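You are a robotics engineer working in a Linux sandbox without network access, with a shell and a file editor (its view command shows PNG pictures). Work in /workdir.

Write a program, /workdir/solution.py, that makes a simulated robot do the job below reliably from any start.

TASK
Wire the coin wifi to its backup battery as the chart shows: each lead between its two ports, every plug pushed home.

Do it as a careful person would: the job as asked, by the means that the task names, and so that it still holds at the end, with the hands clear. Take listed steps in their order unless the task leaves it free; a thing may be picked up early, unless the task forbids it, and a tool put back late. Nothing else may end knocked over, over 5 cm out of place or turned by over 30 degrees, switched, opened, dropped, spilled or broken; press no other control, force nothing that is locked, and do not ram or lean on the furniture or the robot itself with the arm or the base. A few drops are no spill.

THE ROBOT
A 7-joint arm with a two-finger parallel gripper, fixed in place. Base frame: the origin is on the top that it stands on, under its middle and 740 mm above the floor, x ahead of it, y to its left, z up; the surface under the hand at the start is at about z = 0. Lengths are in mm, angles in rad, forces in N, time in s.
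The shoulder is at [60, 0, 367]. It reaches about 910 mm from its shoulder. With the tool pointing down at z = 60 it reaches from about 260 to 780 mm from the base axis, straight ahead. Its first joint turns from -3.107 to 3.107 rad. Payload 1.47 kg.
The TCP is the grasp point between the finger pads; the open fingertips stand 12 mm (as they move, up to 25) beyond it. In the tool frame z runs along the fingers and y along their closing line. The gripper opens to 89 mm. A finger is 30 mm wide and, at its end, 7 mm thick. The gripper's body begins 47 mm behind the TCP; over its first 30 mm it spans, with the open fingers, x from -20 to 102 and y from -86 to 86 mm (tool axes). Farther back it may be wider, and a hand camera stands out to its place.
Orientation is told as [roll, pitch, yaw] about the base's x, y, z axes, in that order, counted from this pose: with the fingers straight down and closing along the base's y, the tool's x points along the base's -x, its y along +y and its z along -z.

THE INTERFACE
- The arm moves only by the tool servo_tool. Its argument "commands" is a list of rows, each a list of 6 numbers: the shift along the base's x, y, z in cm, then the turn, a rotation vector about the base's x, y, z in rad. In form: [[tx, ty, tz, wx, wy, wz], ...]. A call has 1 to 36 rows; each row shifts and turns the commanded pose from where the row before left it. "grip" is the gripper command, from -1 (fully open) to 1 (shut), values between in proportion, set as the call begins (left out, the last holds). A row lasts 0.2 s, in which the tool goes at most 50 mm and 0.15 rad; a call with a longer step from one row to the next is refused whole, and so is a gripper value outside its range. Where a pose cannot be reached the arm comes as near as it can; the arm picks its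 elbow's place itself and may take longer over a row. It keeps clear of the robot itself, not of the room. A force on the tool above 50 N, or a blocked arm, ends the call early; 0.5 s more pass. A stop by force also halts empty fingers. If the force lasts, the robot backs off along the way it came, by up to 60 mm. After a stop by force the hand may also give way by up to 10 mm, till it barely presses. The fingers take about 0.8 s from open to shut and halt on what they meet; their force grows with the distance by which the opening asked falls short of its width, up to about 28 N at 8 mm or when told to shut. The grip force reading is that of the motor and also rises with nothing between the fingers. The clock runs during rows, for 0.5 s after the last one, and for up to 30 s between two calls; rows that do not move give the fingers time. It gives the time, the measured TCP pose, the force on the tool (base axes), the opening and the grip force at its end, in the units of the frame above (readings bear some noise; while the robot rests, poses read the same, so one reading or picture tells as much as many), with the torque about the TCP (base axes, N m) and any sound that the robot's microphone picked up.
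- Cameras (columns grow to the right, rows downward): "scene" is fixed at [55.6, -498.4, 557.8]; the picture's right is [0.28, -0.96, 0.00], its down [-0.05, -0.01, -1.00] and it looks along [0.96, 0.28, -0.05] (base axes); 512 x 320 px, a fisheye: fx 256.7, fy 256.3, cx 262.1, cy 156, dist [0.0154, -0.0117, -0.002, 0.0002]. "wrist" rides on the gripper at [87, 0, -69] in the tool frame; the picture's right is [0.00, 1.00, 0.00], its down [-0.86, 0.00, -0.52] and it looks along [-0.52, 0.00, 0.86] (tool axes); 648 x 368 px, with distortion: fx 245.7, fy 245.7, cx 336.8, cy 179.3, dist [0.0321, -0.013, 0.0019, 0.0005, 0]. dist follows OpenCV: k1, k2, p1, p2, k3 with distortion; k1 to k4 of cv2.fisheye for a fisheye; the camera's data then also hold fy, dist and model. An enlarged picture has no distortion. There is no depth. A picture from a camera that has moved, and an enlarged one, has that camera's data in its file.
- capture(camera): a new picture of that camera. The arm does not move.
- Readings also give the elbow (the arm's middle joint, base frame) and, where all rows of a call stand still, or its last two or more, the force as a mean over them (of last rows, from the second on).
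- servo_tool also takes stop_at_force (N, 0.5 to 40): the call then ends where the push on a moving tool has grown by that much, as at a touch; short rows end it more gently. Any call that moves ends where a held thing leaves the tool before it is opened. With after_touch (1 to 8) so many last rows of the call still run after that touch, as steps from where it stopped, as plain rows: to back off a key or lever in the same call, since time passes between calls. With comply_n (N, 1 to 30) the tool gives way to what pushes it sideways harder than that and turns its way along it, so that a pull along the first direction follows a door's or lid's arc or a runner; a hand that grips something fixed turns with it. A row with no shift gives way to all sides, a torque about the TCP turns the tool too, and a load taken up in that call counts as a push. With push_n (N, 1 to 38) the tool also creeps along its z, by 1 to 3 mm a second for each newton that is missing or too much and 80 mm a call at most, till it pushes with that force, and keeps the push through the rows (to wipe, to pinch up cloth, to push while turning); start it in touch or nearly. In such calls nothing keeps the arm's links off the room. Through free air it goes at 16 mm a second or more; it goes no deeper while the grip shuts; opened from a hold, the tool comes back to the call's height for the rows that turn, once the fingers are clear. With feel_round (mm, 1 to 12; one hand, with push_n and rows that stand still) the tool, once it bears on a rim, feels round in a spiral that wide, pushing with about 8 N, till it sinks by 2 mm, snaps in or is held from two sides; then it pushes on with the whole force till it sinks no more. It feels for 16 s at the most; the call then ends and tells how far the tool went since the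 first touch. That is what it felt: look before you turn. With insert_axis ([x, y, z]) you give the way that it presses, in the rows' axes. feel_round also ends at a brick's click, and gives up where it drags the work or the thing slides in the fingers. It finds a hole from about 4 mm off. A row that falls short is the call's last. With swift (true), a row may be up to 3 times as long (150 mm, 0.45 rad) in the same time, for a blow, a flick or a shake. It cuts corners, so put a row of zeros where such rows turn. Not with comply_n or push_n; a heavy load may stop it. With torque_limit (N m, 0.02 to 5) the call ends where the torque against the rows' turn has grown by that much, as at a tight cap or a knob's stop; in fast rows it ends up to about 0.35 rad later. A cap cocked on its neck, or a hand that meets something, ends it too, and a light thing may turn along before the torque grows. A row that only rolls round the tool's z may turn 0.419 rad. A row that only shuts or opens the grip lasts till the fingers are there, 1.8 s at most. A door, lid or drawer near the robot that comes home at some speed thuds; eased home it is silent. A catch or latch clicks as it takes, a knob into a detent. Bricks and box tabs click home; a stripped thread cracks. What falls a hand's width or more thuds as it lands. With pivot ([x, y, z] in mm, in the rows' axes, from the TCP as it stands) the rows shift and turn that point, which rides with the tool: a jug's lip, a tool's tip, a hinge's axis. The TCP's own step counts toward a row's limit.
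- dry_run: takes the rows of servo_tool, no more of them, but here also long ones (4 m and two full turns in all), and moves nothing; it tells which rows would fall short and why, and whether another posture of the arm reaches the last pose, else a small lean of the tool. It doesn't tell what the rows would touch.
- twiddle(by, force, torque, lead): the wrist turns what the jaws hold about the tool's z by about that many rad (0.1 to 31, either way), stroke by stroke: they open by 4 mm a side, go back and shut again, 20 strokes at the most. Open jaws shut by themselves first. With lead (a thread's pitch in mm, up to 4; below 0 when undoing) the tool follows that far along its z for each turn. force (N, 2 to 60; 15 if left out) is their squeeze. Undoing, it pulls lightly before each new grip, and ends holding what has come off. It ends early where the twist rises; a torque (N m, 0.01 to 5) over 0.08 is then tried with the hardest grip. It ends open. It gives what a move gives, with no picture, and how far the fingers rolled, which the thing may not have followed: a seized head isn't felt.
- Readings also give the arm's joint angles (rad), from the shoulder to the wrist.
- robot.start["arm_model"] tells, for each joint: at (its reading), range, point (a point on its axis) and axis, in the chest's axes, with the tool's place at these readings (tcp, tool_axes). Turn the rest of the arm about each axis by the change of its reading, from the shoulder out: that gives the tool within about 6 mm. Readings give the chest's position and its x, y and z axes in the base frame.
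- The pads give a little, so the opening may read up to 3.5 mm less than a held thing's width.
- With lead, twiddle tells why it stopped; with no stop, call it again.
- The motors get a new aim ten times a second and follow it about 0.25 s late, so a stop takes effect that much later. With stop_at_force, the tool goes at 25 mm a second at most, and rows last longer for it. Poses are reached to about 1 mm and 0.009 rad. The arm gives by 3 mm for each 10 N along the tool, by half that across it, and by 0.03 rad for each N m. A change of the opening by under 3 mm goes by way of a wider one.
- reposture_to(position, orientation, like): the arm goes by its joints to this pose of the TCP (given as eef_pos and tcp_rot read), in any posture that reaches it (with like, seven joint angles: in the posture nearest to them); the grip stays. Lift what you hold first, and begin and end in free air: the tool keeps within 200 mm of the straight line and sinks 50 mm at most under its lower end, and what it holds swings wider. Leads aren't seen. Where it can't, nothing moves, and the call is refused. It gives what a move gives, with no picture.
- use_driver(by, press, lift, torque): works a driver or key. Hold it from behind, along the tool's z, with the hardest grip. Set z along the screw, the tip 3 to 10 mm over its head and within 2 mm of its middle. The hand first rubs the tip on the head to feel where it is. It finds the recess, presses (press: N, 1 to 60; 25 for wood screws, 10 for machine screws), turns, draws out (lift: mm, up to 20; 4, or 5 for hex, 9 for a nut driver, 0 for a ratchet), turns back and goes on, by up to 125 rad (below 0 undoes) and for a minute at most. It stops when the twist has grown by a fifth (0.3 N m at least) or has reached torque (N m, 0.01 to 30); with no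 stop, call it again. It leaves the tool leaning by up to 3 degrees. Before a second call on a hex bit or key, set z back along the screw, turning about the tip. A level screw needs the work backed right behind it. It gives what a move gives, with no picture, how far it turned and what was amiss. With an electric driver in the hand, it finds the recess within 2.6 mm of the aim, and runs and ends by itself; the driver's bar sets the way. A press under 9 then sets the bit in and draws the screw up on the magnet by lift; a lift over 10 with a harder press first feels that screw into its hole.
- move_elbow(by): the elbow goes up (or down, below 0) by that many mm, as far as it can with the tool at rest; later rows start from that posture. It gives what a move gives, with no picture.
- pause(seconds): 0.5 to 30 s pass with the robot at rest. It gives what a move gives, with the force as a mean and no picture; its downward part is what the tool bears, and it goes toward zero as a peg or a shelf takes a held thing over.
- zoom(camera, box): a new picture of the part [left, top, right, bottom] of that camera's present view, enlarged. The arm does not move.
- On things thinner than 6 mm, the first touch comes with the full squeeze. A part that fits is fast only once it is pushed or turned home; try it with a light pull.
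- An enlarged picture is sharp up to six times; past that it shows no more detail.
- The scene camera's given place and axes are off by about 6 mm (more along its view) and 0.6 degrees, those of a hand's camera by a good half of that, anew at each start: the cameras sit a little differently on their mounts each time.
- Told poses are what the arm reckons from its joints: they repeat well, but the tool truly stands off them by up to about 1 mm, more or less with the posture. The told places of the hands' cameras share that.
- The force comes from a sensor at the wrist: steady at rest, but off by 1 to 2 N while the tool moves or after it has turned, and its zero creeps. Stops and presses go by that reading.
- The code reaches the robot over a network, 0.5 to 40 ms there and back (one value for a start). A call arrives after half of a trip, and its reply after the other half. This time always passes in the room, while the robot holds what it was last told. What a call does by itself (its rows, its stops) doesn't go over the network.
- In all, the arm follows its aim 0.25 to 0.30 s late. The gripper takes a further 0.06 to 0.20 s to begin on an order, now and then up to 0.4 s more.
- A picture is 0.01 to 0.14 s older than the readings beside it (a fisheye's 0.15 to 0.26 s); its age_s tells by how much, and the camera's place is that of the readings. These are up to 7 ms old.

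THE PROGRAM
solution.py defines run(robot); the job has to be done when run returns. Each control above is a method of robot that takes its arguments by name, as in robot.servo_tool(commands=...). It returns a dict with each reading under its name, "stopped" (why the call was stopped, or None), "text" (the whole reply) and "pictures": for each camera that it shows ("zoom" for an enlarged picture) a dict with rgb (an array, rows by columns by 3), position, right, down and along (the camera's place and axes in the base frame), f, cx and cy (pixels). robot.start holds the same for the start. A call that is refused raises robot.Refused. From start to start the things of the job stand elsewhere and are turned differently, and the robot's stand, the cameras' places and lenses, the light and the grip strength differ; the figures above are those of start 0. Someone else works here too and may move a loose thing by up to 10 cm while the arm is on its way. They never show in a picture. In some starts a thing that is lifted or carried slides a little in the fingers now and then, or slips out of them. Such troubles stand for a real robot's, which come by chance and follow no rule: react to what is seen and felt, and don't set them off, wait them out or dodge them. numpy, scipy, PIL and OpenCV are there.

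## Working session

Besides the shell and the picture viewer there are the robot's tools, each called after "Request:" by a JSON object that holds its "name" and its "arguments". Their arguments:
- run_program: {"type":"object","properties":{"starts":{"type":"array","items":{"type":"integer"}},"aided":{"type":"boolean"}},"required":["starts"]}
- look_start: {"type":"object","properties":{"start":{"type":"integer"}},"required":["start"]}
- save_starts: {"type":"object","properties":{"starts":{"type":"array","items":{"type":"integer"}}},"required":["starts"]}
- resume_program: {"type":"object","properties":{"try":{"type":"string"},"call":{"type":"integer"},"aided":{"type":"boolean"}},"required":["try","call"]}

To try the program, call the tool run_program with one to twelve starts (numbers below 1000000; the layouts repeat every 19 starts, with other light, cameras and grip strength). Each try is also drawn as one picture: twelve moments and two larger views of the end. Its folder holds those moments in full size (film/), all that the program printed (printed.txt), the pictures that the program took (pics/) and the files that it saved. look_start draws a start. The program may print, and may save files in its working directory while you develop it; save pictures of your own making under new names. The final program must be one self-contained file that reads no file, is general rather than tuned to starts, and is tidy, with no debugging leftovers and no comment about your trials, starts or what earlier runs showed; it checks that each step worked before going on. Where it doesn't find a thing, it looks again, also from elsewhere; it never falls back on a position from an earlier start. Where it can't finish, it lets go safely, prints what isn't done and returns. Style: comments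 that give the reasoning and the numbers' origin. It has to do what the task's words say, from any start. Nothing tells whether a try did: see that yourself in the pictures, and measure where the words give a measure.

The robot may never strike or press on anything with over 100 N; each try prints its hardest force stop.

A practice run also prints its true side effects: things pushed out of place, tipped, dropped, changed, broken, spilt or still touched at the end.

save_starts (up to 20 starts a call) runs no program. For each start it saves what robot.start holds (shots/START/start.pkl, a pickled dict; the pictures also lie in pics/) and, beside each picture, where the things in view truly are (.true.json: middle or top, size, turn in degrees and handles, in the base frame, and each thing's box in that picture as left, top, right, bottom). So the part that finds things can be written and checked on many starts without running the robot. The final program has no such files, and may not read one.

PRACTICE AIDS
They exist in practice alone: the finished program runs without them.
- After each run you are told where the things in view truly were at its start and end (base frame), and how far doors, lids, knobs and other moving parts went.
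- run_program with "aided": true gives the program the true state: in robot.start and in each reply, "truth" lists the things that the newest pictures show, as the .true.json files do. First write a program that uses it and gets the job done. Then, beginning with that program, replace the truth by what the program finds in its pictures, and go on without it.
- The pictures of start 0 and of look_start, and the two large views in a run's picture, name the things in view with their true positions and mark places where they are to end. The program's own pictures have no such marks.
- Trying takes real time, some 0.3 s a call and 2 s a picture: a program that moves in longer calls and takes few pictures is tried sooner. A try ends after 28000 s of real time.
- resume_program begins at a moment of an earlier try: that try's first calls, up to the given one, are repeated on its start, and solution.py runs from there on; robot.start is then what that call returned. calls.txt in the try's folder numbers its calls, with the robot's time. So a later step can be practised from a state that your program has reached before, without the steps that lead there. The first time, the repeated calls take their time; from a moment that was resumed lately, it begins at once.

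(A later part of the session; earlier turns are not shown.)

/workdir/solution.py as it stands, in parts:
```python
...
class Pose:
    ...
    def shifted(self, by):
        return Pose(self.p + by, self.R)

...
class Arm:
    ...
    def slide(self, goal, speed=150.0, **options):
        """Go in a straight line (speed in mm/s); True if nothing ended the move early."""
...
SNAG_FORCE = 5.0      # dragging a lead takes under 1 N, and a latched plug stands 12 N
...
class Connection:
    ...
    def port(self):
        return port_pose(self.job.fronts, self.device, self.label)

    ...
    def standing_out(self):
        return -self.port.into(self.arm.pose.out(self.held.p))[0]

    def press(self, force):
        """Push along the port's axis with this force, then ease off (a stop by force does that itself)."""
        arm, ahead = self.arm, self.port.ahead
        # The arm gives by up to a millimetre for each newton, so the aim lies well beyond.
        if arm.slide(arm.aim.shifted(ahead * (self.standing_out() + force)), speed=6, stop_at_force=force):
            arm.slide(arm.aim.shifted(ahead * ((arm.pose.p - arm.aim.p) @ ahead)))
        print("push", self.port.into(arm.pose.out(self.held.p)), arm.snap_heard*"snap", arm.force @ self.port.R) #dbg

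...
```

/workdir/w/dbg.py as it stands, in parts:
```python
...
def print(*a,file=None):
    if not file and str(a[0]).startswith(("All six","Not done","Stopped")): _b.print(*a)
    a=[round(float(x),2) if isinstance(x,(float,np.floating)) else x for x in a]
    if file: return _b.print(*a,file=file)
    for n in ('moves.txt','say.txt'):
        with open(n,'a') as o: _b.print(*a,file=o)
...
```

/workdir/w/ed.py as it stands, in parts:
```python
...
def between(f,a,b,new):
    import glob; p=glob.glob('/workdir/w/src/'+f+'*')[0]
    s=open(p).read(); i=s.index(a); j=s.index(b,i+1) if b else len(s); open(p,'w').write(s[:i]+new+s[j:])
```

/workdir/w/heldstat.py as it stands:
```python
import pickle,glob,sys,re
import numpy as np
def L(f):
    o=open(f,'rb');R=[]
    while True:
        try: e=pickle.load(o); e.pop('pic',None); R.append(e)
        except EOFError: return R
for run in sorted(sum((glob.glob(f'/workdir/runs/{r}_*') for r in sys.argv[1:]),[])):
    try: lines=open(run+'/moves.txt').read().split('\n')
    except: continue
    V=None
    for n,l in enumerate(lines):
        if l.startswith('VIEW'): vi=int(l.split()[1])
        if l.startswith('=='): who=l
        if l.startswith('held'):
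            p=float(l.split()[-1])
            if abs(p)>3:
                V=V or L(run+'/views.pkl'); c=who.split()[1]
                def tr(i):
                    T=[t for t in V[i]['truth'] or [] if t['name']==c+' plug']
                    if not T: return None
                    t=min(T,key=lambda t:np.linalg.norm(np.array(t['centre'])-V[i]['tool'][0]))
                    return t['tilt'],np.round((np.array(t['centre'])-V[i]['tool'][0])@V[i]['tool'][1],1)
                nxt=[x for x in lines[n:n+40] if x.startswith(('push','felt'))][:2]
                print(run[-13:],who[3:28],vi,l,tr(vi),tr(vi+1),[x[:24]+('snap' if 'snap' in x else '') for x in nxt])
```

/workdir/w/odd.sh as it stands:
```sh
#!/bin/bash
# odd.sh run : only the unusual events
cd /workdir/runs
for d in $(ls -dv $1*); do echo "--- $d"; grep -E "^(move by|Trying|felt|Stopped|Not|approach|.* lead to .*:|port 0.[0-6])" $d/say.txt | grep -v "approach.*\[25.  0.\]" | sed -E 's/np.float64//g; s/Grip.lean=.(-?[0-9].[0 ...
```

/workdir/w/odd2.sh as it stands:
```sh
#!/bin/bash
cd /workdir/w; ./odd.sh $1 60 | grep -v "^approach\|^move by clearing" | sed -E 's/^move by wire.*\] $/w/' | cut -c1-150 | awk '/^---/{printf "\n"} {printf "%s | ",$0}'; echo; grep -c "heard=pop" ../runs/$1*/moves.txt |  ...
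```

Request:
{"name": "run_program", "arguments": {"starts": [9596,9597,9601,9602,9603,9606,9609,9611], "aided": true}}

```text
start 9596: the program ran to its end; ended at 682 s after 431 calls; force stops 0; side effects: none; picture: runs/050_start9596/film.png
truly, at the start (base frame, mm): red lead middle [626.0, 308.0, 4.0]; red plug middle [825.0, 277.0, 7.0], turned -95.0 degrees; red plug middle [436.0, 369.0, 11.0], turned -115.0 degrees; yellow lead middle [392.0, 285.0, 3.0]; yellow plug middle [575.0, 349.0, 8.0], turned -68.0 degrees; yellow plug middle [205.0, 234.0, 8.0], turned -76.0 degrees; blue lead middle [417.0, 356.0, 2.0]; blue plug middle [736.0, 392.0, 7.0], turned -84.0 degrees; blue plug middle [97.0, 321.0, 7.0], turned -84.0 degrees
truly, at the end (base frame, mm): red lead middle [691.0, 263.0, 25.0]; red plug middle [730.0, 174.0, 50.0], turned -180.0 degrees; red plug middle [604.0, 175.0, 51.0], turned 2.0 degrees; yellow lead middle [435.0, 271.0, 28.0]; yellow plug middle [494.0, 173.0, 51.0], turned -178.0 degrees; yellow plug middle [363.0, 173.0, 50.0], turned 1.0 degrees; blue lead middle [565.0, 280.0, 22.0]; blue plug middle [829.0, 175.0, 51.0], turned -179.0 degrees; blue plug middle [297.0, 175.0, 51.0], turned -1.0 degrees; wiring chart middle [562.0, -78.0, 175.0], turned -180.0 degrees
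All six plugs are home.

start 9597: the program ran to its end; ended at 675 s after 429 calls; force stops 0; side effects: none; picture: runs/050_start9597/film.png
truly, at the start (base frame, mm): red lead middle [482.0, 17.0, 3.0]; red plug middle [349.0, 168.0, 7.0], turned 41.0 degrees; red plug middle [615.0, -135.0, 7.0], turned 41.0 degrees; yellow lead middle [651.0, -214.0, 3.0]; yellow plug middle [507.0, -85.0, 8.0], turned 48.0 degrees; yellow plug middle [795.0, -343.0, 8.0], turned 48.0 degrees; blue lead middle [452.0, -194.0, 2.0]; blue plug middle [228.0, 35.0, 7.0], turned 44.0 degrees; blue plug middle [678.0, -424.0, 7.0], turned 44.0 degrees; wiring chart middle [710.0, 147.0, 175.0], turned -49.0 degrees
truly, at the end (base frame, mm): red lead middle [387.0, 0.0, 24.0]; red plug middle [421.0, 110.0, 50.0], turned -45.0 degrees; red plug middle [510.0, 21.0, 50.0], turned 135.0 degrees; yellow lead middle [560.0, -166.0, 23.0]; yellow plug middle [589.0, -55.0, 49.0], turned -45.0 degrees; yellow plug middle [682.0, -149.0, 50.0], turned 135.0 degrees; blue lead middle [459.0, -80.0, 24.0]; blue plug middle [351.0, 181.0, 50.0], turned -45.0 degrees; blue plug middle [727.0, -196.0, 50.0], turned 135.0 degrees; wiring chart middle [710.0, 147.0, 175.0], turned -49.0 degrees
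All six plugs are home.

start 9601: the program ran to its end; ended at 681 s after 459 calls; force stops 0; side effects: none; picture: runs/050_start9601/film.png
truly, at the start (base frame, mm): red lead middle [210.0, -387.0, 3.0]; red plug middle [173.0, -189.0, 7.0], turned 11.0 degrees; red plug middle [247.0, -585.0, 7.0], turned 10.0 degrees; yellow lead middle [199.0, -567.0, 4.0]; yellow plug middle [258.0, -383.0, 8.0], turned -19.0 degrees; yellow plug middle [143.0, -752.0, 8.0], turned -17.0 degrees; blue lead middle [98.0, -360.0, 2.0]; blue plug middle [155.0, -44.0, 7.0], turned -10.0 degrees; blue plug middle [41.0, -677.0, 7.0], turned -10.0 degrees
truly, at the end (base frame, mm): red lead middle [174.0, -276.0, 22.0]; red plug middle [276.0, -220.0, 50.0], turned -89.0 degrees; red plug middle [276.0, -345.0, 50.0], turned 90.0 degrees; yellow lead middle [179.0, -515.0, 24.0]; yellow plug middle [277.0, -455.0, 50.0], turned -90.0 degrees; yellow plug middle [277.0, -587.0, 50.0], turned 90.0 degrees; blue lead middle [169.0, -382.0, 24.0]; blue plug middle [276.0, -120.0, 50.0], turned -90.0 degrees; blue plug middle [276.0, -653.0, 50.0], turned 90.0 degrees; wiring chart middle [531.0, -404.0, 175.0], turned -94.0 degrees
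All six plugs are home.

start 9602: the program ran to its end; ended at 1004 s after 643 calls; force stops 0; side effects: none; picture: runs/050_start9602/film.png
truly, at the start (base frame, mm): red lead middle [154.0, -451.0, 4.0]; red plug middle [167.0, -249.0, 7.0], turned -2.0 degrees; red plug middle [142.0, -652.0, 7.0], turned -2.0 degrees; yellow lead middle [155.0, -577.0, 4.0]; yellow plug middle [194.0, -399.0, 8.0], turned -28.0 degrees; yellow plug middle [145.0, -764.0, 8.0], turned -11.0 degrees; blue lead middle [205.0, -370.0, 2.0]; blue plug middle [166.0, -51.0, 7.0], turned 7.0 degrees; blue plug middle [245.0, -690.0, 7.0], turned 7.0 degrees
truly, at the end (base frame, mm): red lead middle [174.0, -345.0, 24.0]; red plug middle [276.0, -270.0, 50.0], turned -90.0 degrees; red plug middle [276.0, -395.0, 50.0], turned 90.0 degrees; yellow lead middle [179.0, -561.0, 24.0]; yellow plug middle [277.0, -505.0, 50.0], turned -90.0 degrees; yellow plug middle [277.0, -637.0, 50.0], turned 90.0 degrees; blue lead middle [173.0, -430.0, 21.0]; blue plug middle [276.0, -170.0, 50.0], turned -90.0 degrees; blue plug middle [276.0, -703.0, 50.0], turned 89.0 degrees; wiring chart middle [557.0, -384.0, 175.0], turned -81.0 degrees
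All six plugs are home.

start 9603: the program ran to its end; ended at 804 s after 516 calls; force stops 0; side effects: none; picture: runs/050_start9603/film.png
truly, at the start (base frame, mm): red lead middle [344.0, 276.0, 3.0]; red plug middle [156.0, 348.0, 7.0], turned 71.0 degrees; red plug middle [536.0, 213.0, 7.0], turned 72.0 degrees; yellow lead middle [524.0, 328.0, 3.0]; yellow plug middle [335.0, 292.0, 8.0], turned 100.0 degrees; yellow plug middle [713.0, 365.0, 8.0], turned 101.0 degrees; blue lead middle [278.0, 215.0, 2.0]; blue plug middle [-41.0, 256.0, 7.0], turned 83.0 degrees; blue plug middle [597.0, 175.0, 7.0], turned 83.0 degrees
truly, at the end (base frame, mm): red lead middle [298.0, 279.0, 25.0]; red plug middle [220.0, 376.0, 50.0], turned 0.0 degrees; red plug middle [345.0, 376.0, 50.0], turned 180.0 degrees; yellow lead middle [519.0, 279.0, 26.0]; yellow plug middle [455.0, 378.0, 50.0], turned 0.0 degrees; yellow plug middle [587.0, 378.0, 50.0], turned -180.0 degrees; blue lead middle [385.0, 270.0, 16.0]; blue plug middle [120.0, 376.0, 49.0], turned 0.0 degrees; blue plug middle [653.0, 376.0, 49.0], turned 180.0 degrees; wiring chart middle [399.0, 584.0, 175.0], turned 3.0 degrees
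All six plugs are home.

start 9606: the program ran to its end; ended at 609 s after 402 calls; force stops 0; side effects: none; picture: runs/050_start9606/film.png
truly, at the start (base frame, mm): red lead middle [444.0, -132.0, 3.0]; red plug middle [333.0, 36.0, 7.0], turned 33.0 degrees; red plug middle [555.0, -301.0, 7.0], turned 32.0 degrees; yellow lead middle [569.0, -283.0, 3.0]; yellow plug middle [405.0, -179.0, 8.0], turned 58.0 degrees; yellow plug middle [732.0, -387.0, 8.0], turned 58.0 degrees; blue lead middle [408.0, -218.0, 2.0]; blue plug middle [229.0, 48.0, 7.0], turned 34.0 degrees; blue plug middle [589.0, -485.0, 7.0], turned 34.0 degrees; wiring chart middle [739.0, 47.0, 175.0], turned -34.0 degrees
truly, at the end (base frame, mm): red lead middle [386.0, -70.0, 25.0]; red plug middle [421.0, 39.0, 50.0], turned -45.0 degrees; red plug middle [510.0, -49.0, 50.0], turned 135.0 degrees; yellow lead middle [560.0, -236.0, 26.0]; yellow plug middle [589.0, -126.0, 50.0], turned -45.0 degrees; yellow plug middle [682.0, -219.0, 50.0], turned 135.0 degrees; blue lead middle [462.0, -153.0, 18.0]; blue plug middle [350.0, 110.0, 50.0], turned -45.0 degrees; wiring chart middle [739.0, 47.0, 175.0], turned -34.0 degrees
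All six plugs are home.

start 9609: the program ran to its end; ended at 845 s after 528 calls; force stops 0; side effects: none; picture: runs/050_start9609/film.png
truly, at the start (base frame, mm): red lead middle [430.0, -50.0, 3.0]; red plug middle [320.0, 120.0, 7.0], turned 35.0 degrees; red plug middle [541.0, -219.0, 8.0], turned 37.0 degrees; yellow lead middle [563.0, -211.0, 3.0]; yellow plug middle [405.0, -100.0, 8.0], turned 55.0 degrees; yellow plug middle [722.0, -322.0, 8.0], turned 55.0 degrees; blue lead middle [462.0, -239.0, 2.0]; blue plug middle [297.0, 37.0, 7.0], turned 33.0 degrees; blue plug middle [648.0, -502.0, 7.0], turned 33.0 degrees
truly, at the end (base frame, mm): red lead middle [420.0, -103.0, 25.0]; red plug middle [457.0, 4.0, 50.0], turned -45.0 degrees; red plug middle [545.0, -85.0, 50.0], turned 135.0 degrees; yellow lead middle [598.0, -274.0, 27.0]; yellow plug middle [624.0, -161.0, 50.0], turned -45.0 degrees; yellow plug middle [717.0, -255.0, 50.0], turned 135.0 degrees; blue lead middle [498.0, -188.0, 17.0]; blue plug middle [386.0, 75.0, 50.0], turned -45.0 degrees; blue plug middle [763.0, -302.0, 50.0], turned 135.0 degrees
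All six plugs are home.

start 9611: the program ran to its end; ended at 679 s after 444 calls; force stops 0; side effects: none; picture: runs/050_start9611/film.png
truly, at the start (base frame, mm): red lead middle [601.0, 236.0, 3.0]; red plug middle [801.0, 212.0, 7.0], turned -97.0 degrees; red plug middle [401.0, 260.0, 7.0], turned -97.0 degrees; yellow lead middle [435.0, 296.0, 5.0]; yellow plug middle [627.0, 274.0, 8.0], turned -95.0 degrees; yellow plug middle [245.0, 328.0, 8.0], turned -99.0 degrees; blue lead middle [424.0, 330.0, 3.0]; blue plug middle [742.0, 285.0, 7.0], turned -98.0 degrees; blue plug middle [105.0, 377.0, 7.0], turned -98.0 degrees
truly, at the end (base frame, mm): red lead middle [679.0, 276.0, 27.0]; red plug middle [730.0, 175.0, 51.0], turned -179.0 degrees; red plug middle [605.0, 175.0, 51.0], turned 1.0 degrees; yellow lead middle [443.0, 270.0, 27.0]; yellow plug middle [495.0, 173.0, 51.0], turned -179.0 degrees; yellow plug middle [363.0, 173.0, 51.0], turned 1.0 degrees; blue lead middle [560.0, 279.0, 23.0]; blue plug middle [829.0, 175.0, 51.0], turned -179.0 degrees; blue plug middle [297.0, 174.0, 50.0], turned 0.0 degrees; wiring chart middle [469.0, -80.0, 175.0], turned -168.0 degrees
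All six plugs are home.
```

```bash
cd /workdir/w; ./odd2.sh 050 | cut -c1-300; python3 seat.py 050 | cut -c1-200; for r in ../runs/050_*; do echo $r; grep "^in port" $r/say.txt | awk -F'[' '{print $2}' | awk '{printf $1" "; if(NR%2==0) printf "| "}'; echo; done; grep -c pop ../runs/050_*/moves.txt
```

```text
--- 050_start9596 | w | w | 
--- 050_start9597 | w | w | 
--- 050_start9601 | w | felt [-9.4 0.9 -0.0]  | Trying another way: a move was refused: it found no way there; nothing moved | w | Trying another way: a move was refused: it found no way there; nothing moved | 
--- 050_start9602 | w | red router POWER: the hand can get neither at the plug nor at its wire | w | w | w | red router POWER: the wire is not where it was seen | w | w | red router POWER: the wire is not where it was seen | w | w | w | w | w | 
--- 050_start9603 | w | w | Trying another way: a move was refused: it found no way there; nothing moved | w | move by wire 236 -0.34,0.0,T [-122 492 6. ] [-62 389 6.5 ] OVER | move by wire 119 0.69,0.0,F [-138 387 6. ] [-138 267 6.5 ] OVER | 
--- 050_start9606 | 
--- 050_start9609 | w | w | w | w | w | 
--- 050_start9611 | w | w | felt [-5.9 -2.5 2.4]  | 
050_start9596 ('red', 'battery') 24:[-14.5  -0.7   1. ] t88 s1 > 31:[-14.5  -0.7   0. ] t89 s1 > 74:[-14.5  -0.7   0. ] t89 s0 > 76:[-14.5  -0.7   0. ] t89 s1 > 78:[-14.5  -0.7   0. ] t89 s0
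050_start9596 ('red', 'router') 33:[-14.2  -0.2   1. ] t88 s1 > 61:[-14.2  -0.2   1. ] t89 s1 > 65:[-14.2  -0.2   0. ] t89 s1 > 74:[-15.2  -1.2   1. ] t87 s2 > 78:[-15.2  -1.2   1. ] t88 s2
050_start9596 ('yellow', 'router') 39:[-13.   -1.2   1. ] t88 s2 > 44:[-13.   -1.2   1. ] t89 s2 > 45:[-13.   -0.2   0. ] t89 s2 > 59:[-13.   -0.2   0. ] t89 s1 > 72:[-13.   -1.2   1. ] t88 s2
050_start9596 ('blue', 'battery') 61:[-14.6  -0.7   1. ] t89 s0 > 65:[-14.6  -0.7   0. ] t89 s1 > 76:[-14.6  -1.7   0. ] t89 s1 > 78:[-15.6  -1.7   1. ] t88 s1
050_start9596 ('blue', 'coin box') 67:[-13.6  -0.4   1. ] t88 s0 > 68:[-14.6  -0.4   1. ] t88 s0 > 76:[-14.6  -0.4   1. ] t88 s-1
050_start9597 ('yellow', 'router') 38:[-11.1  -0.8   0. ] t90 s0 > 64:[-11.1  -0.8  -1. ] t92 s0
050_start9597 ('yellow', 'coin box') 44:[-12.  -1.   0.] t90 s0 > 60:[-11.3  -0.3   0. ] t90 s0 > 62:[-12.  -1.   0.] t92 s0 > 64:[-12.  -1.   0.] t91 s0
050_start9597 ('blue', 'battery') 53:[-13.2   0.5   0. ] t90 s0 > 57:[-12.5  -0.2   0. ] t90 s0 > 70:[-12.5  -0.2   0. ] t92 s0
050_start9601 ('red', 'battery') 21:[-12.8   1.1   1. ] t88 s0 > 25:[-12.8   1.1   1. ] t89 s0 > 27:[-12.8   1.1   0. ] t89 s0 > 74:[-12.8   1.1   0. ] t90 s1
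050_start9601 ('yellow', 'router') 34:[-11.3   1.   -1. ] t92 s0 > 70:[-11.3   1.    0. ] t91 s0
050_start9603 ('red', 'battery') 25:[-17.3   1.    0. ] t91 s0 > 55:[-18.3  -0.    1. ] t89 s2 > 62:[-18.3  -0.    0. ] t89 s2 > 78:[-18.3   1.    0. ] t89 s2 > 89:[-17.3   1.    0. ] t92 s0
050_start9603 ('yellow', 'router') 42:[-15.1   1.   -1. ] t92 s0 > 85:[-14.1   1.    0. ] t91 s0
050_start9603 ('blue', 'battery') 71:[-17.4   1.    0. ] t90 s0 > 91:[-17.4   1.   -1. ] t92 s0
050_start9603 ('blue', 'coin box') 80:[-15.7   0.7  -1. ] t93 s0 > 81:[-15.7   0.7  -1. ] t92 s0
050_start9606 ('blue', 'battery') 45:[-13.8  -0.7   0. ] t91 s0 > 65:[-14.5  -0.    0. ] t92 s0
050_start9609 ('red', 'battery') 25:[-14.1   0.6   1. ] t88 s0 > 29:[-14.1   0.6   1. ] t89 s0 > 31:[-14.1   0.6   0. ] t89 s0 > 92:[-13.4  -0.1   0. ] t91 s0
050_start9611 ('red', 'battery') 22:[-15.7  -0.6   1. ] t88 s1 > 26:[-15.7  -0.6   0. ] t89 s1 > 44:[-15.7  -0.6   0. ] t89 s0 > 60:[-15.7  -0.6   0. ] t90 s0 > 77:[-16.7  -0.6   1. ] t88 s1
050_start9611 ('red', 'router') 28:[-15.6  -0.5   1. ] t88 s1 > 60:[-15.6  -0.5   1. ] t89 s1 > 62:[-15.6  -0.5   0. ] t89 s1 > 75:[-16.6  -0.5   1. ] t87 s1
050_start9611 ('yellow', 'router') 46:[-13.4  -0.5   0. ] t89 s0 > 50:[-13.4  -0.5   0. ] t90 s0 > 73:[-14.4  -0.5   1. ] t88 s1
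050_start9611 ('yellow', 'coin box') 52:[-13.2  -0.5   0. ] t89 s0 > 68:[-13.2  -0.5   0. ] t90 s0 > 71:[-14.2  -0.5   1. ] t88 s1 > 73:[-14.2  -0.5   1. ] t89 s1
050_start9611 ('blue', 'battery') 62:[-15.7  -1.6   1. ] t88 s1 > 68:[-15.7  -1.6   1. ] t89 s1 > 69:[-15.7  -1.6   0. ] t89 s1 > 77:[-15.7  -1.6   0. ] t89 s2 > 79:[-16.7  -1.6   1. ] t87 s1
050_start9611 ('blue', 'coin box') 68:[-15.3  -0.5   0. ] t90 s0 > 69:[-15.3  -0.5   1. ] t88 s0 > 73:[-15.3  -0.5   1. ] t89 s0 > 77:[-15.3  -0.5   0. ] t89 s0
../runs/050_start9596
0.16 0.12 | 0.26 0.08 | -0.25 0.09 | 0.05 0.04 | -0.11 -0.52 | -0.39 -0.61 | 
../runs/050_start9597
0.29 0.06 | 0.4 0.15 | 0.49 0.26 | 0.48 0.41 | -0.03 -0.07 | 0.31 0.11 | 
../runs/050_start9601
27.96 0.17 | 0.1 -0.07 | -0.12 -0.38 | 0.09 0.34 | 0.34 -0.11 | -0.13 0.57 | 0.33 
../runs/050_start9602
28.75 27.65 | 0.75 0.65 | 0.48 0.48 | 0.65 0.84 | 0.6 0.52 | 0.2 0.16 | 0.45 0.21 | 
../runs/050_start9603
27.64 27.71 | -0.65 -0.51 | -0.05 0.01 | -0.45 -0.24 | 0.27 -0.19 | -0.82 -0.82 | -0.56 -0.91 | 
../runs/050_start9606
-0.01 -0.06 | -0.29 -0.28 | 0.14 0.16 | 0.22 0.65 | 0.45 0.46 | 0.45 0.39 | 
../runs/050_start9609
29.37 29.33 | -0.01 -0.46 | 0.3 0.14 | 0.55 0.58 | 0.22 0.32 | -0.08 -0.15 | -0.26 -0.6 | 
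../runs/050_start9611
0.32 0.31 | 0.53 0.39 | 0.35 0.25 | -0.06 -0.03 | -0.39 -0.21 | -0.72 -1.05 | 
../runs/050_start9596/moves.txt:0
../runs/050_start9597/moves.txt:0
../runs/050_start9601/moves.txt:0
../runs/050_start9602/moves.txt:0
../runs/050_start9603/moves.txt:0
../runs/050_start9606/moves.txt:0
../runs/050_start9609/moves.txt:0
../runs/050_start9611/moves.txt:0
```

```bash
cd /workdir/w; python3 heldstat.py 050 | cut -c1-250; for s in 9611 9601; do grep -B9 -A6 "^felt" ../runs/050_start$s/say.txt | cut -c1-140; echo; done
```

```text
050_start9601 red lead to battery 12 V  19 held [-0.74 -0.   -0.04] -4.21 (93, array([-1.4,  0.9, 27.4])) (88, array([-1. ,  0.8, 27.2])) ['push [-2.45  0.37 -0.17]', 'push [ 0.9   0.63 -0.02]snap']
050_start9601 yellow lead to router LAN 32 held [-1.18 -0.   -0.78] -4.89 (101, array([-7. , -0.1, 32. ])) (96, array([-7.2,  0.2, 31.8])) ['push [-15.84  -1.72  -0.', 'felt [-9.45  0.91 -0.05]']
050_start9602 yellow lead to router LAN 71 held [-0.19  0.    1.65] -4.74 (95, array([-5.2, -0.2, 27.3])) (91, array([-4.7,  0.2, 27.4])) ['push [-4.61  0.16 -0.1 ]', 'push [ 0.04  0.06 -0.15]snap']
050_start9603 blue lead to coin box POW 78 held [-0.51 -0.    0.27] -3.55 (97, array([-1.8,  1.4, 29.6])) (93, array([-1.9,  1.2, 29.7])) ['push [-6.74 -0.9   0.25]', 'push [-3.   -1.05  0.5 ]snap']
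050_start9611 blue lead to battery 5 V  58 held [-0.26  0.    1.12] -3.64 (90, array([-3.9,  0.4, 24.2])) (87, array([-4.4,  0.1, 24.8])) ['push [-9.82 -1.27  1.11]', 'felt [-5.98 -2.54  2.48]']
050_start9611 blue lead to battery 5 V  60 held [ 0.5   0.   -2.91] 9.32 (82, array([-3.2,  0.1, 24.9])) (90, array([-3.6,  0.5, 25.2])) ['push [-0.87 -0.83  0.76]snap', 'push [-0.94 -0.88  0.77]snap']
both 1.0 [728.56 290.95   6.41] [-1.3  -0.38 11.89]
closing False False 13.2 26.0
closed 12.0 0.1
closed 0 0.1
held [-0.26  0.    1.12] -3.64
port 0.93 [0.   0.25 0.66]
miss [ 0.36  0.06 -0.6 ]
miss [-0.34  0.56  0.6 ]
push [-9.82 -1.27  1.11]  [-0.8 -3.2  0.8]
felt [-5.98 -2.54  2.48] 
push [-5.85 -2.26  2.33]  [-1.1 -0.1 -0.8]
push [-5.45 -2.37  2.63]  [-1.   0.2 -0.1]
push [-4.59 -3.01  3.51]  [-0.5 -0.2 -0.1]
held [ 0.5   0.   -2.91] 9.32
port 0.89 [0.   0.37 0.73]
miss [ 0.81 -0.3   0.16]

both 1.0 [ 184.67 -316.94    9.85] [-22.5   10.7   78.59]
closing False False 19.14 25.9
closed 14.0 0.2
closed 0 0.2
held [-1.18 -0.   -0.78] -4.89
port 0.98 [ 0.   -0.12 -0.03]
miss [-0.54  0.17  0.21]
miss [ 0.66 -0.53  0.31]
push [-15.84  -1.72  -0.51]  [-1.2 -0.3 -0.1]
felt [-9.45  0.91 -0.05] 
push [-8.26  0.65 -0.13]  [-0.5 -0.4  0.2]
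push [-3.07  0.23  0.57] snap [-0.9 -0.7  0.5]
== yellow lead to coin box DATA 1
top 0.95 [-3.57 -0.2  -0.19]
hemmed False covered False chain True [-149.94 -323.72    7.31] -71.72
cover False False False
```

```bash
cd /workdir/w; cat > t_edge3.py <<'E'
from t_edge import *
import re
for run in sorted(glob.glob('/workdir/runs/0[345]*_start*')):
    try: S=open(run+'/say.txt').read()
    except: continue
    m=re.search(r'approach blue lead to battery 5 V \[\s*(\S+)\s+(\S+)\s*\]',S)
    if not m or float(m[1])!=14 or int(run.split('/')[-1][:3])<34: continue
    who=None; res=[]
    for l in S.split('\n'):
        if l.startswith('=='): who=l
        if who and 'blue lead to battery' in who and l.startswith(('held','push','felt')): res.append(re.sub(r'\s+',' ',l[:36] if l[0]=='h' else l[:10]))
    print(run[-13:],int(run.split('start')[-1])%19,m[2],res[:3])
E
python3 t_edge3.py
```

```text
034_start4025 16 30. ['held [-0.87 0. -1.26] -0.15', 'push [-3.5', 'push [ 0.4']
034_start4026 17 0. ['held [0.04 0. 0.08] -0.04', 'push [-4.6', 'push [-1.6']
034_start4029 1 30. ['held [ 0.3 -0. 0.79] -0.85', 'push [ 1.0', 'push [ 1.0']
034_start4031 3 0. ['held [-0.74 0. -0.48] -1.98', 'push [-3.6', 'push [-0.3']
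034_start4034 6 0. ['held [-0.17 -0. -0.09] -0.45', 'push [-4.6', 'push [-0.8']
034_start4036 8 0. ['held [-0.55 -0. -0.48] -1.01', 'push [-2.4', 'push [ 1.5']
034_start5024 8 0. ['held [ 0. -0. -0.] 0.0', 'push [-3.6', 'push [ 0.3']
034_start5025 9 0. ['held [ 0.12 0. -0.1 ] 0.76', 'push [-2.6', 'push [ 0.0']
035_start4025 16 30. ['held [-0.91 -0. -1.45] 0.18', 'push [-0.2', 'push [ 0.9']
035_start7601 1 30. ['held [-0.57 -0. -0.47] -0.95', 'push [ 0.0', 'push [ 0.1']
035_start7606 6 0. ['held [-0.76 -0. -0.57] -1.7', 'push [-0.8', 'push [ 1.0']
035_start7608 8 0. ['held [-0.57 -0. -0.01] -2.16', 'push [-5.3', 'push [-1.5']
035_start7609 9 0. ['held [-0.6 0. -0.68] -0.67', 'push [-0.3', 'push [ 0.8']
035_start7610 10 0. ['held [ 0.39 -0. 0.49] 0.27', 'push [-5.1', 'push [-0.8']
035_start7616 16 30. ['held [ 1.3 -0. 1.6] 0.94', 'push [-2.7', 'push [-1.8']
035_start7618 18 0. ['held [ 0.09 -0. 0.28] -0.38', 'push [-2.2', 'push [ 0.6']
036_start7600 0 0. ['held [-0.84 0. 0.65] -4.6', 'push [-3.8', 'push [-1.3']
036_start7603 3 0. ['held [0.45 0. 0.69] 0.22', 'push [-9.6', 'felt [-1.4']
036_start7613 13 0. ['held [ 0.39 -0. 0.61] -0.02', 'push [-2.2', 'push [-0.6']
036_start7620 1 30. ['held [ 0.05 -0. 0.31] -0.6', 'push [-0.0', 'push [-0.0']
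036_start7635 16 30. ['held [0.92 0. 1.07] 0.71', 'push [-0.2', 'push [-0.4']
038_start9506 6 15. ['held [-0.47 -0. 2.41] -7.41', 'push [-8.3', 'felt [-4.1']
038_start9508 8 0. ['held [-0.9 0. 0.36] -4.25', 'push [-4.5', 'push [-0.3']
038_start9509 9 0. ['held [-0.27 -0. 0.24] -1.57', 'push [-4.2', 'push [-1.8']
038_start9518 18 0. ['held [ 0. 0. -0.] 0.0', 'push [-2.7', 'push [0.95']
045_start9501 1 30. ['held [-0.13 0. -0.47] 0.68', 'push [-1.4', 'push [-1.5']
045_start9516 16 30. ['held [-0.73 -0. -1.14] -0.01', 'push [-0.4', 'push [ 0.1']
045_start9520 1 30. ['held [-0.13 0. -0.36] 0.4', 'push [-0. ', 'push [-0.0']
045_start9525 6 0. ['held [-0.61 -0. -0.88] -0.08', 'push [-2.5', 'push [ 0.0']
045_start9527 8 0. ['held [ 0.53 -0. 0.72] 0.15', 'push [-5.7', 'push [-1.0']
045_start9535 16 30. ['held [-0.18 0. -0.31] 0.16', 'push [ 0.6', 'push [ 0.8']
046_start9500 0 0. ['held [-0.75 -0. 0.02] -2.87', 'push [0.89', 'push [0.87']
046_start9503 3 0. ['held [-0.77 -0. -0.88] -0.8', 'push [-0.8', 'push [ 1.0']
046_start9532 13 0. ['held [-0.43 0. 0.01] -1.69', 'push [-0.3', 'push [0.83']
046_start9539 1 30. ['held [-0.34 -0. -0.42] -0.31', 'push [-4.1', 'push [-0.4']
046_start9544 6 0. ['held [0.49 0. 0.61] 0.15', 'push [-2.4', 'push [-0.1']
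046_start9546 8 0. ['held [-0.31 -0. -0.09] -0.92', 'push [-3.4', 'push [ 0.3']
049_start9528 9 0. ['held [-1.11 -0. -1.29] -1.17', 'push [ 0.2', 'push [ 2.4']
049_start9529 10 0. ['held [-0.47 0. -0.31] -1.07', 'push [-3.0', 'push [-0.7']
049_start9532 13 0. ['held [-0.62 0. 0.26] -3.01', 'push [-3.3', 'push [-0.7']
049_start9537 18 0. ['held [ 0.26 0. -0.12] 1.26', 'push [-1.2', 'push [ 0.6']
049_start9551 13 0. ['held [0.56 0. 1.16] -0.74', 'push [ 1.4', 'push [ 1.3']
049_start9558 1 30. ['held [-1. 0. 2.05] -8.08', 'push [-8.0', 'felt [-5.1']
049_start9565 8 0. ['held [ 0.04 -0. 0.55] -1.22', 'push [-4.9', 'push [-0.5']
049_start9570 13 0. ['held [0.25 0. 1.42] -2.64', 'push [-5.1', 'push [-1.0']
050_start9596 1 30. ['held [ 0.22 -0. 0.52] -0.47', 'push [-0.3', 'push [-0.4']
050_start9601 6 0. ['held [-0.3 0. -0.22] -0.63', 'push [-3.8', 'push [ 0.0']
050_start9603 8 0. ['held [ 0.04 0. -0.26] 0.82', 'push [-5.9', 'push [-1.8']
050_start9611 16 30. ['held [-0.26 0. 1.12] -3.64', 'push [-9.8', 'felt [-5.9']
```

```bash
cd /workdir/w; cat > e9.py <<'E'
from ed import *
between('i_job','        # No snap, so it may have been latched already','    def line_up','''        # No snap, so it may have been latched already: then it withstands a pull.
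        if self.standing_out() > 3 or arm.slide(arm.aim.shifted(-9 * self.port.ahead), speed=5,
                                                stop_at_force=SNAG_FORCE):
            return False
        self.press(13)   # takes up the latch's play again
        return True

''')
E
python3 e9.py; ./build.sh; cd ..; awk 'length>120' solution.py; python3 -m pyflakes solution.py 2>&1 | head; grep -n "dbg\|print(" solution.py; wc -l solution.py; cat w/src/d_view.py w/src/e_dev.py w/src/f_port.py | grep -v ' #dbg$'
```

```text
python3.13: No module named pyflakes
526:                print(f"Trying another way: {trouble}")
1903:            print(f"{connection}: {trouble}")
1932:        print(f"Stopped: {trouble}")
1935:    print("Not done: " + "; ".join(left) if left else "All six plugs are home.")
1935 solution.py
# ----------------------------------------------------------------- pictures

GRAIN = 0.04   # added to the brightness, so that the grain in dark parts is not taken for colour


class View:
    """One wrist picture, with the means to look up what it shows at points in space."""

    def __init__(self, eye, picture, tool, gap):
        self.eye, self.tool, self.gap = eye, tool, gap
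        self.raw = np.asarray(picture["rgb"])
        axes = np.column_stack([picture["right"], picture["down"], picture["along"]])
        self.told = Pose(picture["position"], Rotation.from_matrix(axes).as_matrix())
        self.focal = np.array([picture["f"], picture.get("fy", picture["f"])])
        self.centre = np.array([picture["cx"], picture["cy"]])
        self.dist = np.array(picture.get("dist", np.zeros(5)), float)
        self.cache = {}
        self.unhidden = np.ones(self.raw.shape[:2], np.float32)
        # The fingers and their links block part of the view; opening draws their tips back.
        inner, tip = gap / 2 - 1, np.interp(gap, [30, 45, FULL_GAP], [TIP[2], 24, 12.4]) + 3
        finger = np.vstack([grid([-17, 17], [inner, inner + 16], [tip]),
                            grid([-17, 17], [inner - 3, inner + 55], [-50])])
        for side in (1, -1):
            self.hide(tool.out(finger * [1, side, 1]))

    @property
    def camera(self):
        return self.told @ self.eye.mount_error

    def project(self, points):
        local = self.camera.into(points)
        # The lens polynomial folds back far outside the picture; such points are clipped.
        flat = local[..., :2] / np.maximum(local[..., 2:], 1e-3)
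        x, y = np.moveaxis(np.clip(flat, [-1.6, -1.0], [1.6, 1.0]), -1, 0)
        k1, k2, p1, p2, k3 = self.dist
        r2 = x * x + y * y
        radial = 1 + r2 * (k1 + r2 * (k2 + r2 * k3))
        bent = np.stack([x * radial + 2 * p1 * x * y + p2 * (r2 + 2 * x * x),
                         y * radial + p1 * (r2 + 2 * y * y) + 2 * p2 * x * y], -1)
        return bent * self.focal + self.centre

    def pixel_size(self, point):
        """How many mm a pixel spans at this point."""
        return max(self.camera.into(point)[2], 30) / self.focal[0]

    def sample(self, image, points):
        """The image's values at points in space; zero outside the picture."""
        pixels = np.moveaxis(self.project(points)[..., ::-1], -1, 0)
        return ndimage.map_coordinates(image, pixels, order=1, output=np.float32)

    @property
    def rgb(self):
        """White-balanced, 0 to 1, with the grain smoothed."""
        if "rgb" not in self.cache:
            smooth = cv2.GaussianBlur(self.raw.astype(np.float32) / 255, (0, 0), 0.7)
            self.cache["rgb"] = smooth * self.eye.gains.astype(np.float32)
        return self.cache["rgb"]

    def hide(self, corners):
        """Mark what lies behind a convex body as unseen."""
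        cv2.fillConvexPoly(self.unhidden, cv2.convexHull(self.project(corners).round().astype(np.int32)), 0)

    def tint(self, colour):
        """How strongly each pixel leans to a lead's colour: zero or less for grey and wood.

        Hues are near 3 (red), 27 (orange), 47 (yellow) and 218 degrees (blue). The wood's
        is near 32, so the measures for red and yellow are made to vanish there.
        """
        r, g, b = np.moveaxis(self.rgb, -1, 0)
        most = self.rgb.max(-1)
        if colour == "yellow":   # deep shadows on the wood turn yellowish, hence the 0.25
            return 1.5 * (g - b - 1.2 * np.abs(r - g)) / (most + 0.25)
        return (r - g - 1.5 * np.abs(g - b) if colour == "red" else b - r) / (most + GRAIN)

    def mask(self, colour):
        """How surely each pixel has the colour of a lead or a casing, 0 to 1."""
        if colour not in self.cache:
            r, g, b = np.moveaxis(self.rgb, -1, 0)
            most, least = self.rgb.max(-1), self.rgb.min(-1)
            usual = np.median(most)
            if colour in PLUGS:
                sure = ramp(self.tint(colour), 0.14, 0.32)
            elif colour == "orange":
                # Wood stays below 0.2; the coin box stays above 0.35 even where it mirrors a lamp.
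                sure = ramp(np.minimum(r - g, 2 * (g - b)) / (most + GRAIN), 0.24, 0.32) * ramp(most / usual, 0.6, 1.2)
            elif colour == "white":
                sure = ramp(least / (most + GRAIN), 0.7, 0.82) * ramp(least / usual, 0.6, 1.3)
            else:
                sure = ramp(most / usual, 0.85, 0.55)
            self.cache[colour] = sure
        return self.cache[colour]

    def other_leads(self, colour):
        return np.max([self.mask(other) for other in PLUGS if other != colour], axis=0)


def ramp(values, zero, one):
    return np.clip((values - zero) / (one - zero), 0, 1)


class Eye:
    """The wrist camera, with what is learnt about it during the run."""

    def __init__(self, arm):
        self.arm = arm
        self.mount_error = Pose()   # the true camera in the frame of the told one
        self.gains = np.ones(3)
        self.first = View(self, arm.robot.start["pictures"]["wrist"], arm.pose, arm.gap)
        self.mount = arm.pose.inverse() @ self.first.told

    def look(self):
        self.arm.settle()
        picture = self.arm.robot.capture(camera="wrist")["pictures"]["wrist"]
        return View(self, picture, self.arm.pose, self.arm.gap)

    def zoom(self, points):
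        """An enlarged picture that holds these points."""
        self.arm.settle()
        # The camera rides on the tool, so the first view tells where they appear.
        pixels = self.first.project(self.first.tool.out(self.arm.pose.into(points)))
        size = np.array(self.first.raw.shape[1::-1])
        half = size * np.clip((np.ptp(pixels, axis=0) / size).max(), 1 / 6, 0.9) / 2
        middle = np.clip((pixels.min(0) + pixels.max(0)) / 2, half, size - half)
        box = [int(round(v)) for v in np.r_[middle - half, middle + half]]
        picture = self.arm.robot.zoom(camera="wrist", box=box)["pictures"]["zoom"]
        return View(self, picture, self.arm.pose, self.arm.gap)

    def balance(self, views):
        """The brightest things in view, the chart and the router, are white."""
        pixels = np.vstack([view.raw.reshape(-1, 3) for view in views]).astype(float)
        pixels = pixels[pixels.max(1) < 250]
        white = np.median(pixels[pixels.min(1) >= np.percentile(pixels.min(1), 98)], axis=0)
        self.gains = white.mean() / white
        for view in views:
            view.cache.clear()

    def pose_to_see(self, target, heading, dip, distance):
        """The tool pose from which the camera looks at the target, dip below the level."""
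        own_dip = np.arcsin(self.mount.R[2, 2])   # with the fingers straight down
        axes = hand_axes(heading, own_dip - dip)
        place = target - distance * (np.cos(dip) * level(heading) - np.sin(dip) * UP)
        return Pose(place - axes @ self.mount.p, axes)


def share_of_colour(views, colour, points):
    """For each point, the share of the views that see it in which it has this colour."""
    seen = sum(view.sample(view.unhidden, points) for view in views)
    coloured = sum(view.sample(view.mask(colour) * view.unhidden, points) for view in views)
    return coloured / (seen + 0.2)


# ------------------------------------------------------ finding the devices

def fronts_in_row(row):
    """The rough front of every device, given the router's."""
    return {name: row @ Pose((0, -kind.row_offset, 0)) for name, kind in DEVICES.items()}


def match_row(views):
    """Where a black, a white and an orange box in a row explain the views best.

    Points inside a box show its colour from every side, so each box is tested near its
    foot and near its top. Returns a score (0 to 1) and the rough pose of every front.
    """
    cell, reach = 10.0, 36
    xs, ys = np.arange(-600, 1150, cell), np.arange(-1100, 1100, cell)
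    solid = {}
    for name, kind in DEVICES.items():
        points = grid(xs, ys, [15, kind.height - 5]).reshape(len(xs), len(ys), 2, 3)
        solid[name] = share_of_colour(views, kind.colour, points) @ np.float32([0.35, 0.65])
    steps = np.arange(-reach, reach + 1) * cell
    around = grid(steps, steps, [0]).reshape(len(steps), len(steps), 3)
    best_score, row = -1.0, None
    for heading in np.radians(np.arange(0, 360, 3)):
        local = around @ turn("z", heading)
        score = 1.0
        for name, kind in DEVICES.items():
            foot = (ramp(np.abs(local[..., 0] - kind.depth / 2) - kind.depth / 2, 5, -5)
                    * ramp(np.abs(local[..., 1] + kind.row_offset) - kind.width / 2, 5, -5))
            fill = cv2.filter2D(solid[name], -1, foot / foot.sum(), borderType=cv2.BORDER_CONSTANT)
            score = score * np.cbrt(np.maximum(fill, 0))
        i, j = np.unravel_index(score.argmax(), score.shape)
        if score[i, j] > best_score:
            best_score, row = score[i, j], Pose((xs[i], ys[j], 0), turn("z", heading))
    return best_score, fronts_in_row(row)


def find_row(arm, eye):
    """Look round from above the chart's height till the row of devices is made out."""
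    views = [eye.first]
    arm.rise(CHART_HEIGHT + 90)
    start = arm.pose.p
    arm.room.bar_unseen(start)
    ahead = (390, 0, start[2])   # here the hand can face every way, and no wall is near
    stations = [(ahead, angle) for angle in (45, -45, -100, 100)] + [(start, angle) for angle in (0, 80, -80)]
    for count, (place, angle) in enumerate(stations, 1):
        if arm.go([Pose(place, hand_axes(np.radians(angle), 0.05))]):
            views.append(eye.look())
        if count >= 2:
            eye.balance(views)
            score, fronts = match_row(views)
            # A wrong place scores under 0.3; at first, more is asked, so that all of the row is seen.
            if score > (0.5 if count < len(stations) else 0.33):
                return fronts
    raise Trouble("the three devices were not found")


# ------------------------------------------------- ports, camera calibration

FACE_CELL = 0.4   # mm a pixel in straightened pictures of a device's front
MIDLINE = np.array([15.0, 0.0, 20.0])   # between the fingertips, on the camera's side (tool frame)


def port_pose(fronts, device, label):
    """The frame that a plug has when it is home in this port."""
    return fronts[device] @ Pose((0, -DEVICES[device].ports[label], PORT_HEIGHT))


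def face_points(half_width, half_height):
    """A raster on a port frame's y-z plane."""
    ys, zs = (np.arange(-round(half / FACE_CELL), round(half / FACE_CELL) + 1) * FACE_CELL
              for half in (half_width, half_height))
    return grid([0], ys, zs).reshape(len(ys), len(zs), 3)


def port_likeness(view, port, device, label, search, size=RING_RADIUS + 2):
    """Correlation with a drawn port, for shifts of up to `search` along the front.

    It uses the blue channel, in which the ring stands out from black and orange alike.
    """
    _, y, z = np.moveaxis(face_points(size, size), -1, 0)
    radius = np.hypot(y, z)
    rim = np.maximum(np.abs(y) - 6.4, np.abs(z) - 4.6) if label in FLAT_PORTS else radius - 3.1
    casing = 1.5 if DEVICES[device].colour == "white" else 0.0
    drawn = (ramp(rim, -0.5, 0.5) + (casing - 1) * ramp(radius - RING_RADIUS, -0.5, 0.5)).astype(np.float32)
    margin = round(search / FACE_CELL) * FACE_CELL + round(size / FACE_CELL) * FACE_CELL
    face = view.sample(view.rgb[..., 2], port.out(face_points(margin, margin)))
    return cv2.matchTemplate(face, drawn, cv2.TM_CCOEFF_NORMED)


def peak(likeness):
    """The best correlation and its shift in the port's frame, to a fraction of a cell."""
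    inner = likeness[1:-1, 1:-1]
    i, j = np.array(np.unravel_index(inner.argmax(), inner.shape)) + 1
    fine = [np.clip((a - c) / min(2 * (a - 2 * b + c), -1e-9), -1, 1)
            for a, b, c in (likeness[i - 1:i + 2, j], likeness[i, j - 1:j + 2])]
    cells = np.array([i, j]) + fine - (np.array(likeness.shape) - 1) / 2
    return likeness[i, j], np.r_[0, cells * FACE_CELL]


def sight_ports(view, fronts, device):
    """Sightings (view, device, label, pixel) of a device's ports; all of them or none."""
    ports = {label: port_pose(fronts, device, label) for label in DEVICES[device].ports}
    if unit(fronts[device].p - view.camera.p) @ fronts[device].ahead < 0.45:
        return []   # too grazing
    # The ports are sought together, so that neither a letter nor a neighbour passes for one.
    together = sum(ndimage.maximum_filter(port_likeness(view, port, device, label, 40), round(8 / FACE_CELL))
                   for label, port in ports.items())
    common = Pose(peak(together)[1])
    sightings = []
    for label, port in ports.items():
        score, shift = peak(port_likeness(view, port @ common, device, label, 9))
        place = (port @ common).out([shift])
        if score < 0.7 or view.sample(view.unhidden, place)[0] < 1:
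            return []
        sightings.append((view, device, label, view.project(place)[0]))
    return sightings


def sight_midline(view):
    """The picture column of the point midway between the fingertips, or None.

    It is taken from the dark fingers' outer edges against the table.
    """
    ys = np.arange(-30, 30, 0.1)
    strip = view.tool.out(grid(MIDLINE[:1], ys, MIDLINE[2] + np.arange(-2, 2.1, 0.25)))
    brightness = view.sample(view.rgb.max(-1), strip).reshape(len(ys), -1).mean(1)
    slope = ndimage.gaussian_filter1d(brightness, 3, order=1) / brightness.max()
    outer, edges = view.gap / 2 + FINGER_THICKNESS, []
    for side in (1, -1):
        outward = side * slope * (np.abs(ys - side * outer) < 5)
        edges.append(ys[outward.argmax()])
    if abs((edges[0] - edges[1]) / 2 - outer) > 1.5:
        return None
    return view.project(view.tool.out(MIDLINE + [0, np.mean(edges), 0]))[0]


def adjust(eye, fronts, sightings, midline=None):
    """Fit the fronts and the camera's mount to the sightings; returns the misses in mm.

    midline, a view with its column between the fingers, pins the mount sideways, which
    the ports alone leave uncertain by a millimetre or two.
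    """
    rough = fronts["router"]

    def miss(view, place, pixel):
        return (view.project(place) - pixel) / view.focal * view.camera.into(place)[2]

    def port_misses(x):
        eye.mount_error = Pose.from_vector(x)
        common, *own = (Pose((dx, dy, 0), turn("z", spin)) for dx, dy, spin in x[6:].reshape(-1, 3))
        for (name, front), change in zip(fronts_in_row(rough @ common).items(), own):
            fronts[name] = front @ change
        return np.array([miss(view, port_pose(fronts, device, label).p, pixel)
                         for view, device, label, pixel in sightings])

    # The mount is told to about 3 mm and 0.35 degrees; the arm's own errors blur each
    # sighting by about half a millimetre. A front that was not sighted follows the row.
    spread = np.r_[[3.0] * 3, [0.006] * 3, [100, 100, 0.3], [10, 10, 0.02] * len(DEVICES)]

    def residuals(x):
        rows = [port_misses(x).ravel() / 0.5, x / spread]
        if midline:
            view, column = midline
            rows.append(miss(view, view.tool.out(MIDLINE), column)[:1] / 0.1)
        return np.concatenate(rows)

    fit = least_squares(residuals, np.zeros(len(spread)), x_scale=spread, loss="soft_l1", f_scale=2.0)
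    return np.linalg.norm(port_misses(fit.x), axis=1)


def register(eye, fronts, views):
    """Sight the ports in these views and adjust to them; returns the sightings that agree."""
    def sight_all(guess):
        return [sighting for view in views for name in DEVICES for sighting in sight_ports(view, guess, name)]

    sightings = sight_all(fronts)
    if len({device for _, device, _, _ in sightings}) < len(DEVICES):
        # The rough row can be farther off, in depth and turn, than a search along the fronts covers.
        sightings = max((sight_all(fronts_in_row(fronts["router"] @ Pose((depth, 0, 0), turn("z", spin))))
                         for depth, spin in grid([0, -30, 30, -60, 60], [0, -0.1, 0.1])), key=len)
    if not sightings:
        return []
    return [sighting for sighting, miss in zip(sightings, adjust(eye, fronts, sightings)) if miss < 1.5]


def find_ports(arm, eye, fronts):
    """Refine the fronts from close views; from unlike sides these also give the mount."""
    views, sightings = [], []
    for farther in (0, 50, 100):
        # device, degrees aside, degrees of dip, distance
        for device, aside, dip, distance in (("router", 0, 50, 330), ("battery", -30, 35, 210),
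                                             ("router", 0, 30, 200), ("coin box", 30, 35, 210)):
            arm.room.set_devices(fronts)
            front = fronts[device]
            target = front.out((PORT_HEIGHT + 15) * UP)   # aimed high, the fingers do not hide the ports
            headings = front.heading + np.radians(sorted(range(-30, 31, 15), key=lambda angle: abs(angle - aside)))
            if not arm.go([eye.pose_to_see(target, heading, np.radians(dip), distance + farther)
                           for heading in headings]):
                continue
            views += [eye.look(), eye.zoom(front.out(grid([0], [-100, 100], [20, 80])))]
            sightings = register(eye, fronts, views)
        places = [{tuple(view.tool.p) for view, seen, _, _ in sightings if seen == name} for name in DEVICES]
        if min(map(len, places)) >= 2:
            break
    else:
        raise Trouble("the ports were not made out")
    router = fronts["router"]
    for aside in (0, -120, 120):
        if arm.go([eye.pose_to_see(router.out((-220, aside - 100, 0)), router.heading + np.radians(angle),
                                   np.radians(65), 300) for angle in (30, 0, 60, -30, -60)]):
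            view = eye.zoom(arm.pose.out(MIDLINE + grid([0], [-34, 34], [0])))
            column = sight_midline(view)
            if column is not None:
                adjust(eye, fronts, sightings, (view, column))
                break
    arm.room.set_devices(fronts)
```

```bash
cd /workdir/w; cp -r src src_051; cp ../solution.py sol_051.py; md5sum ../solution.py
```

```text
8bff4443ea541f21bc9a8d4f1e7dadba  ../solution.py
```

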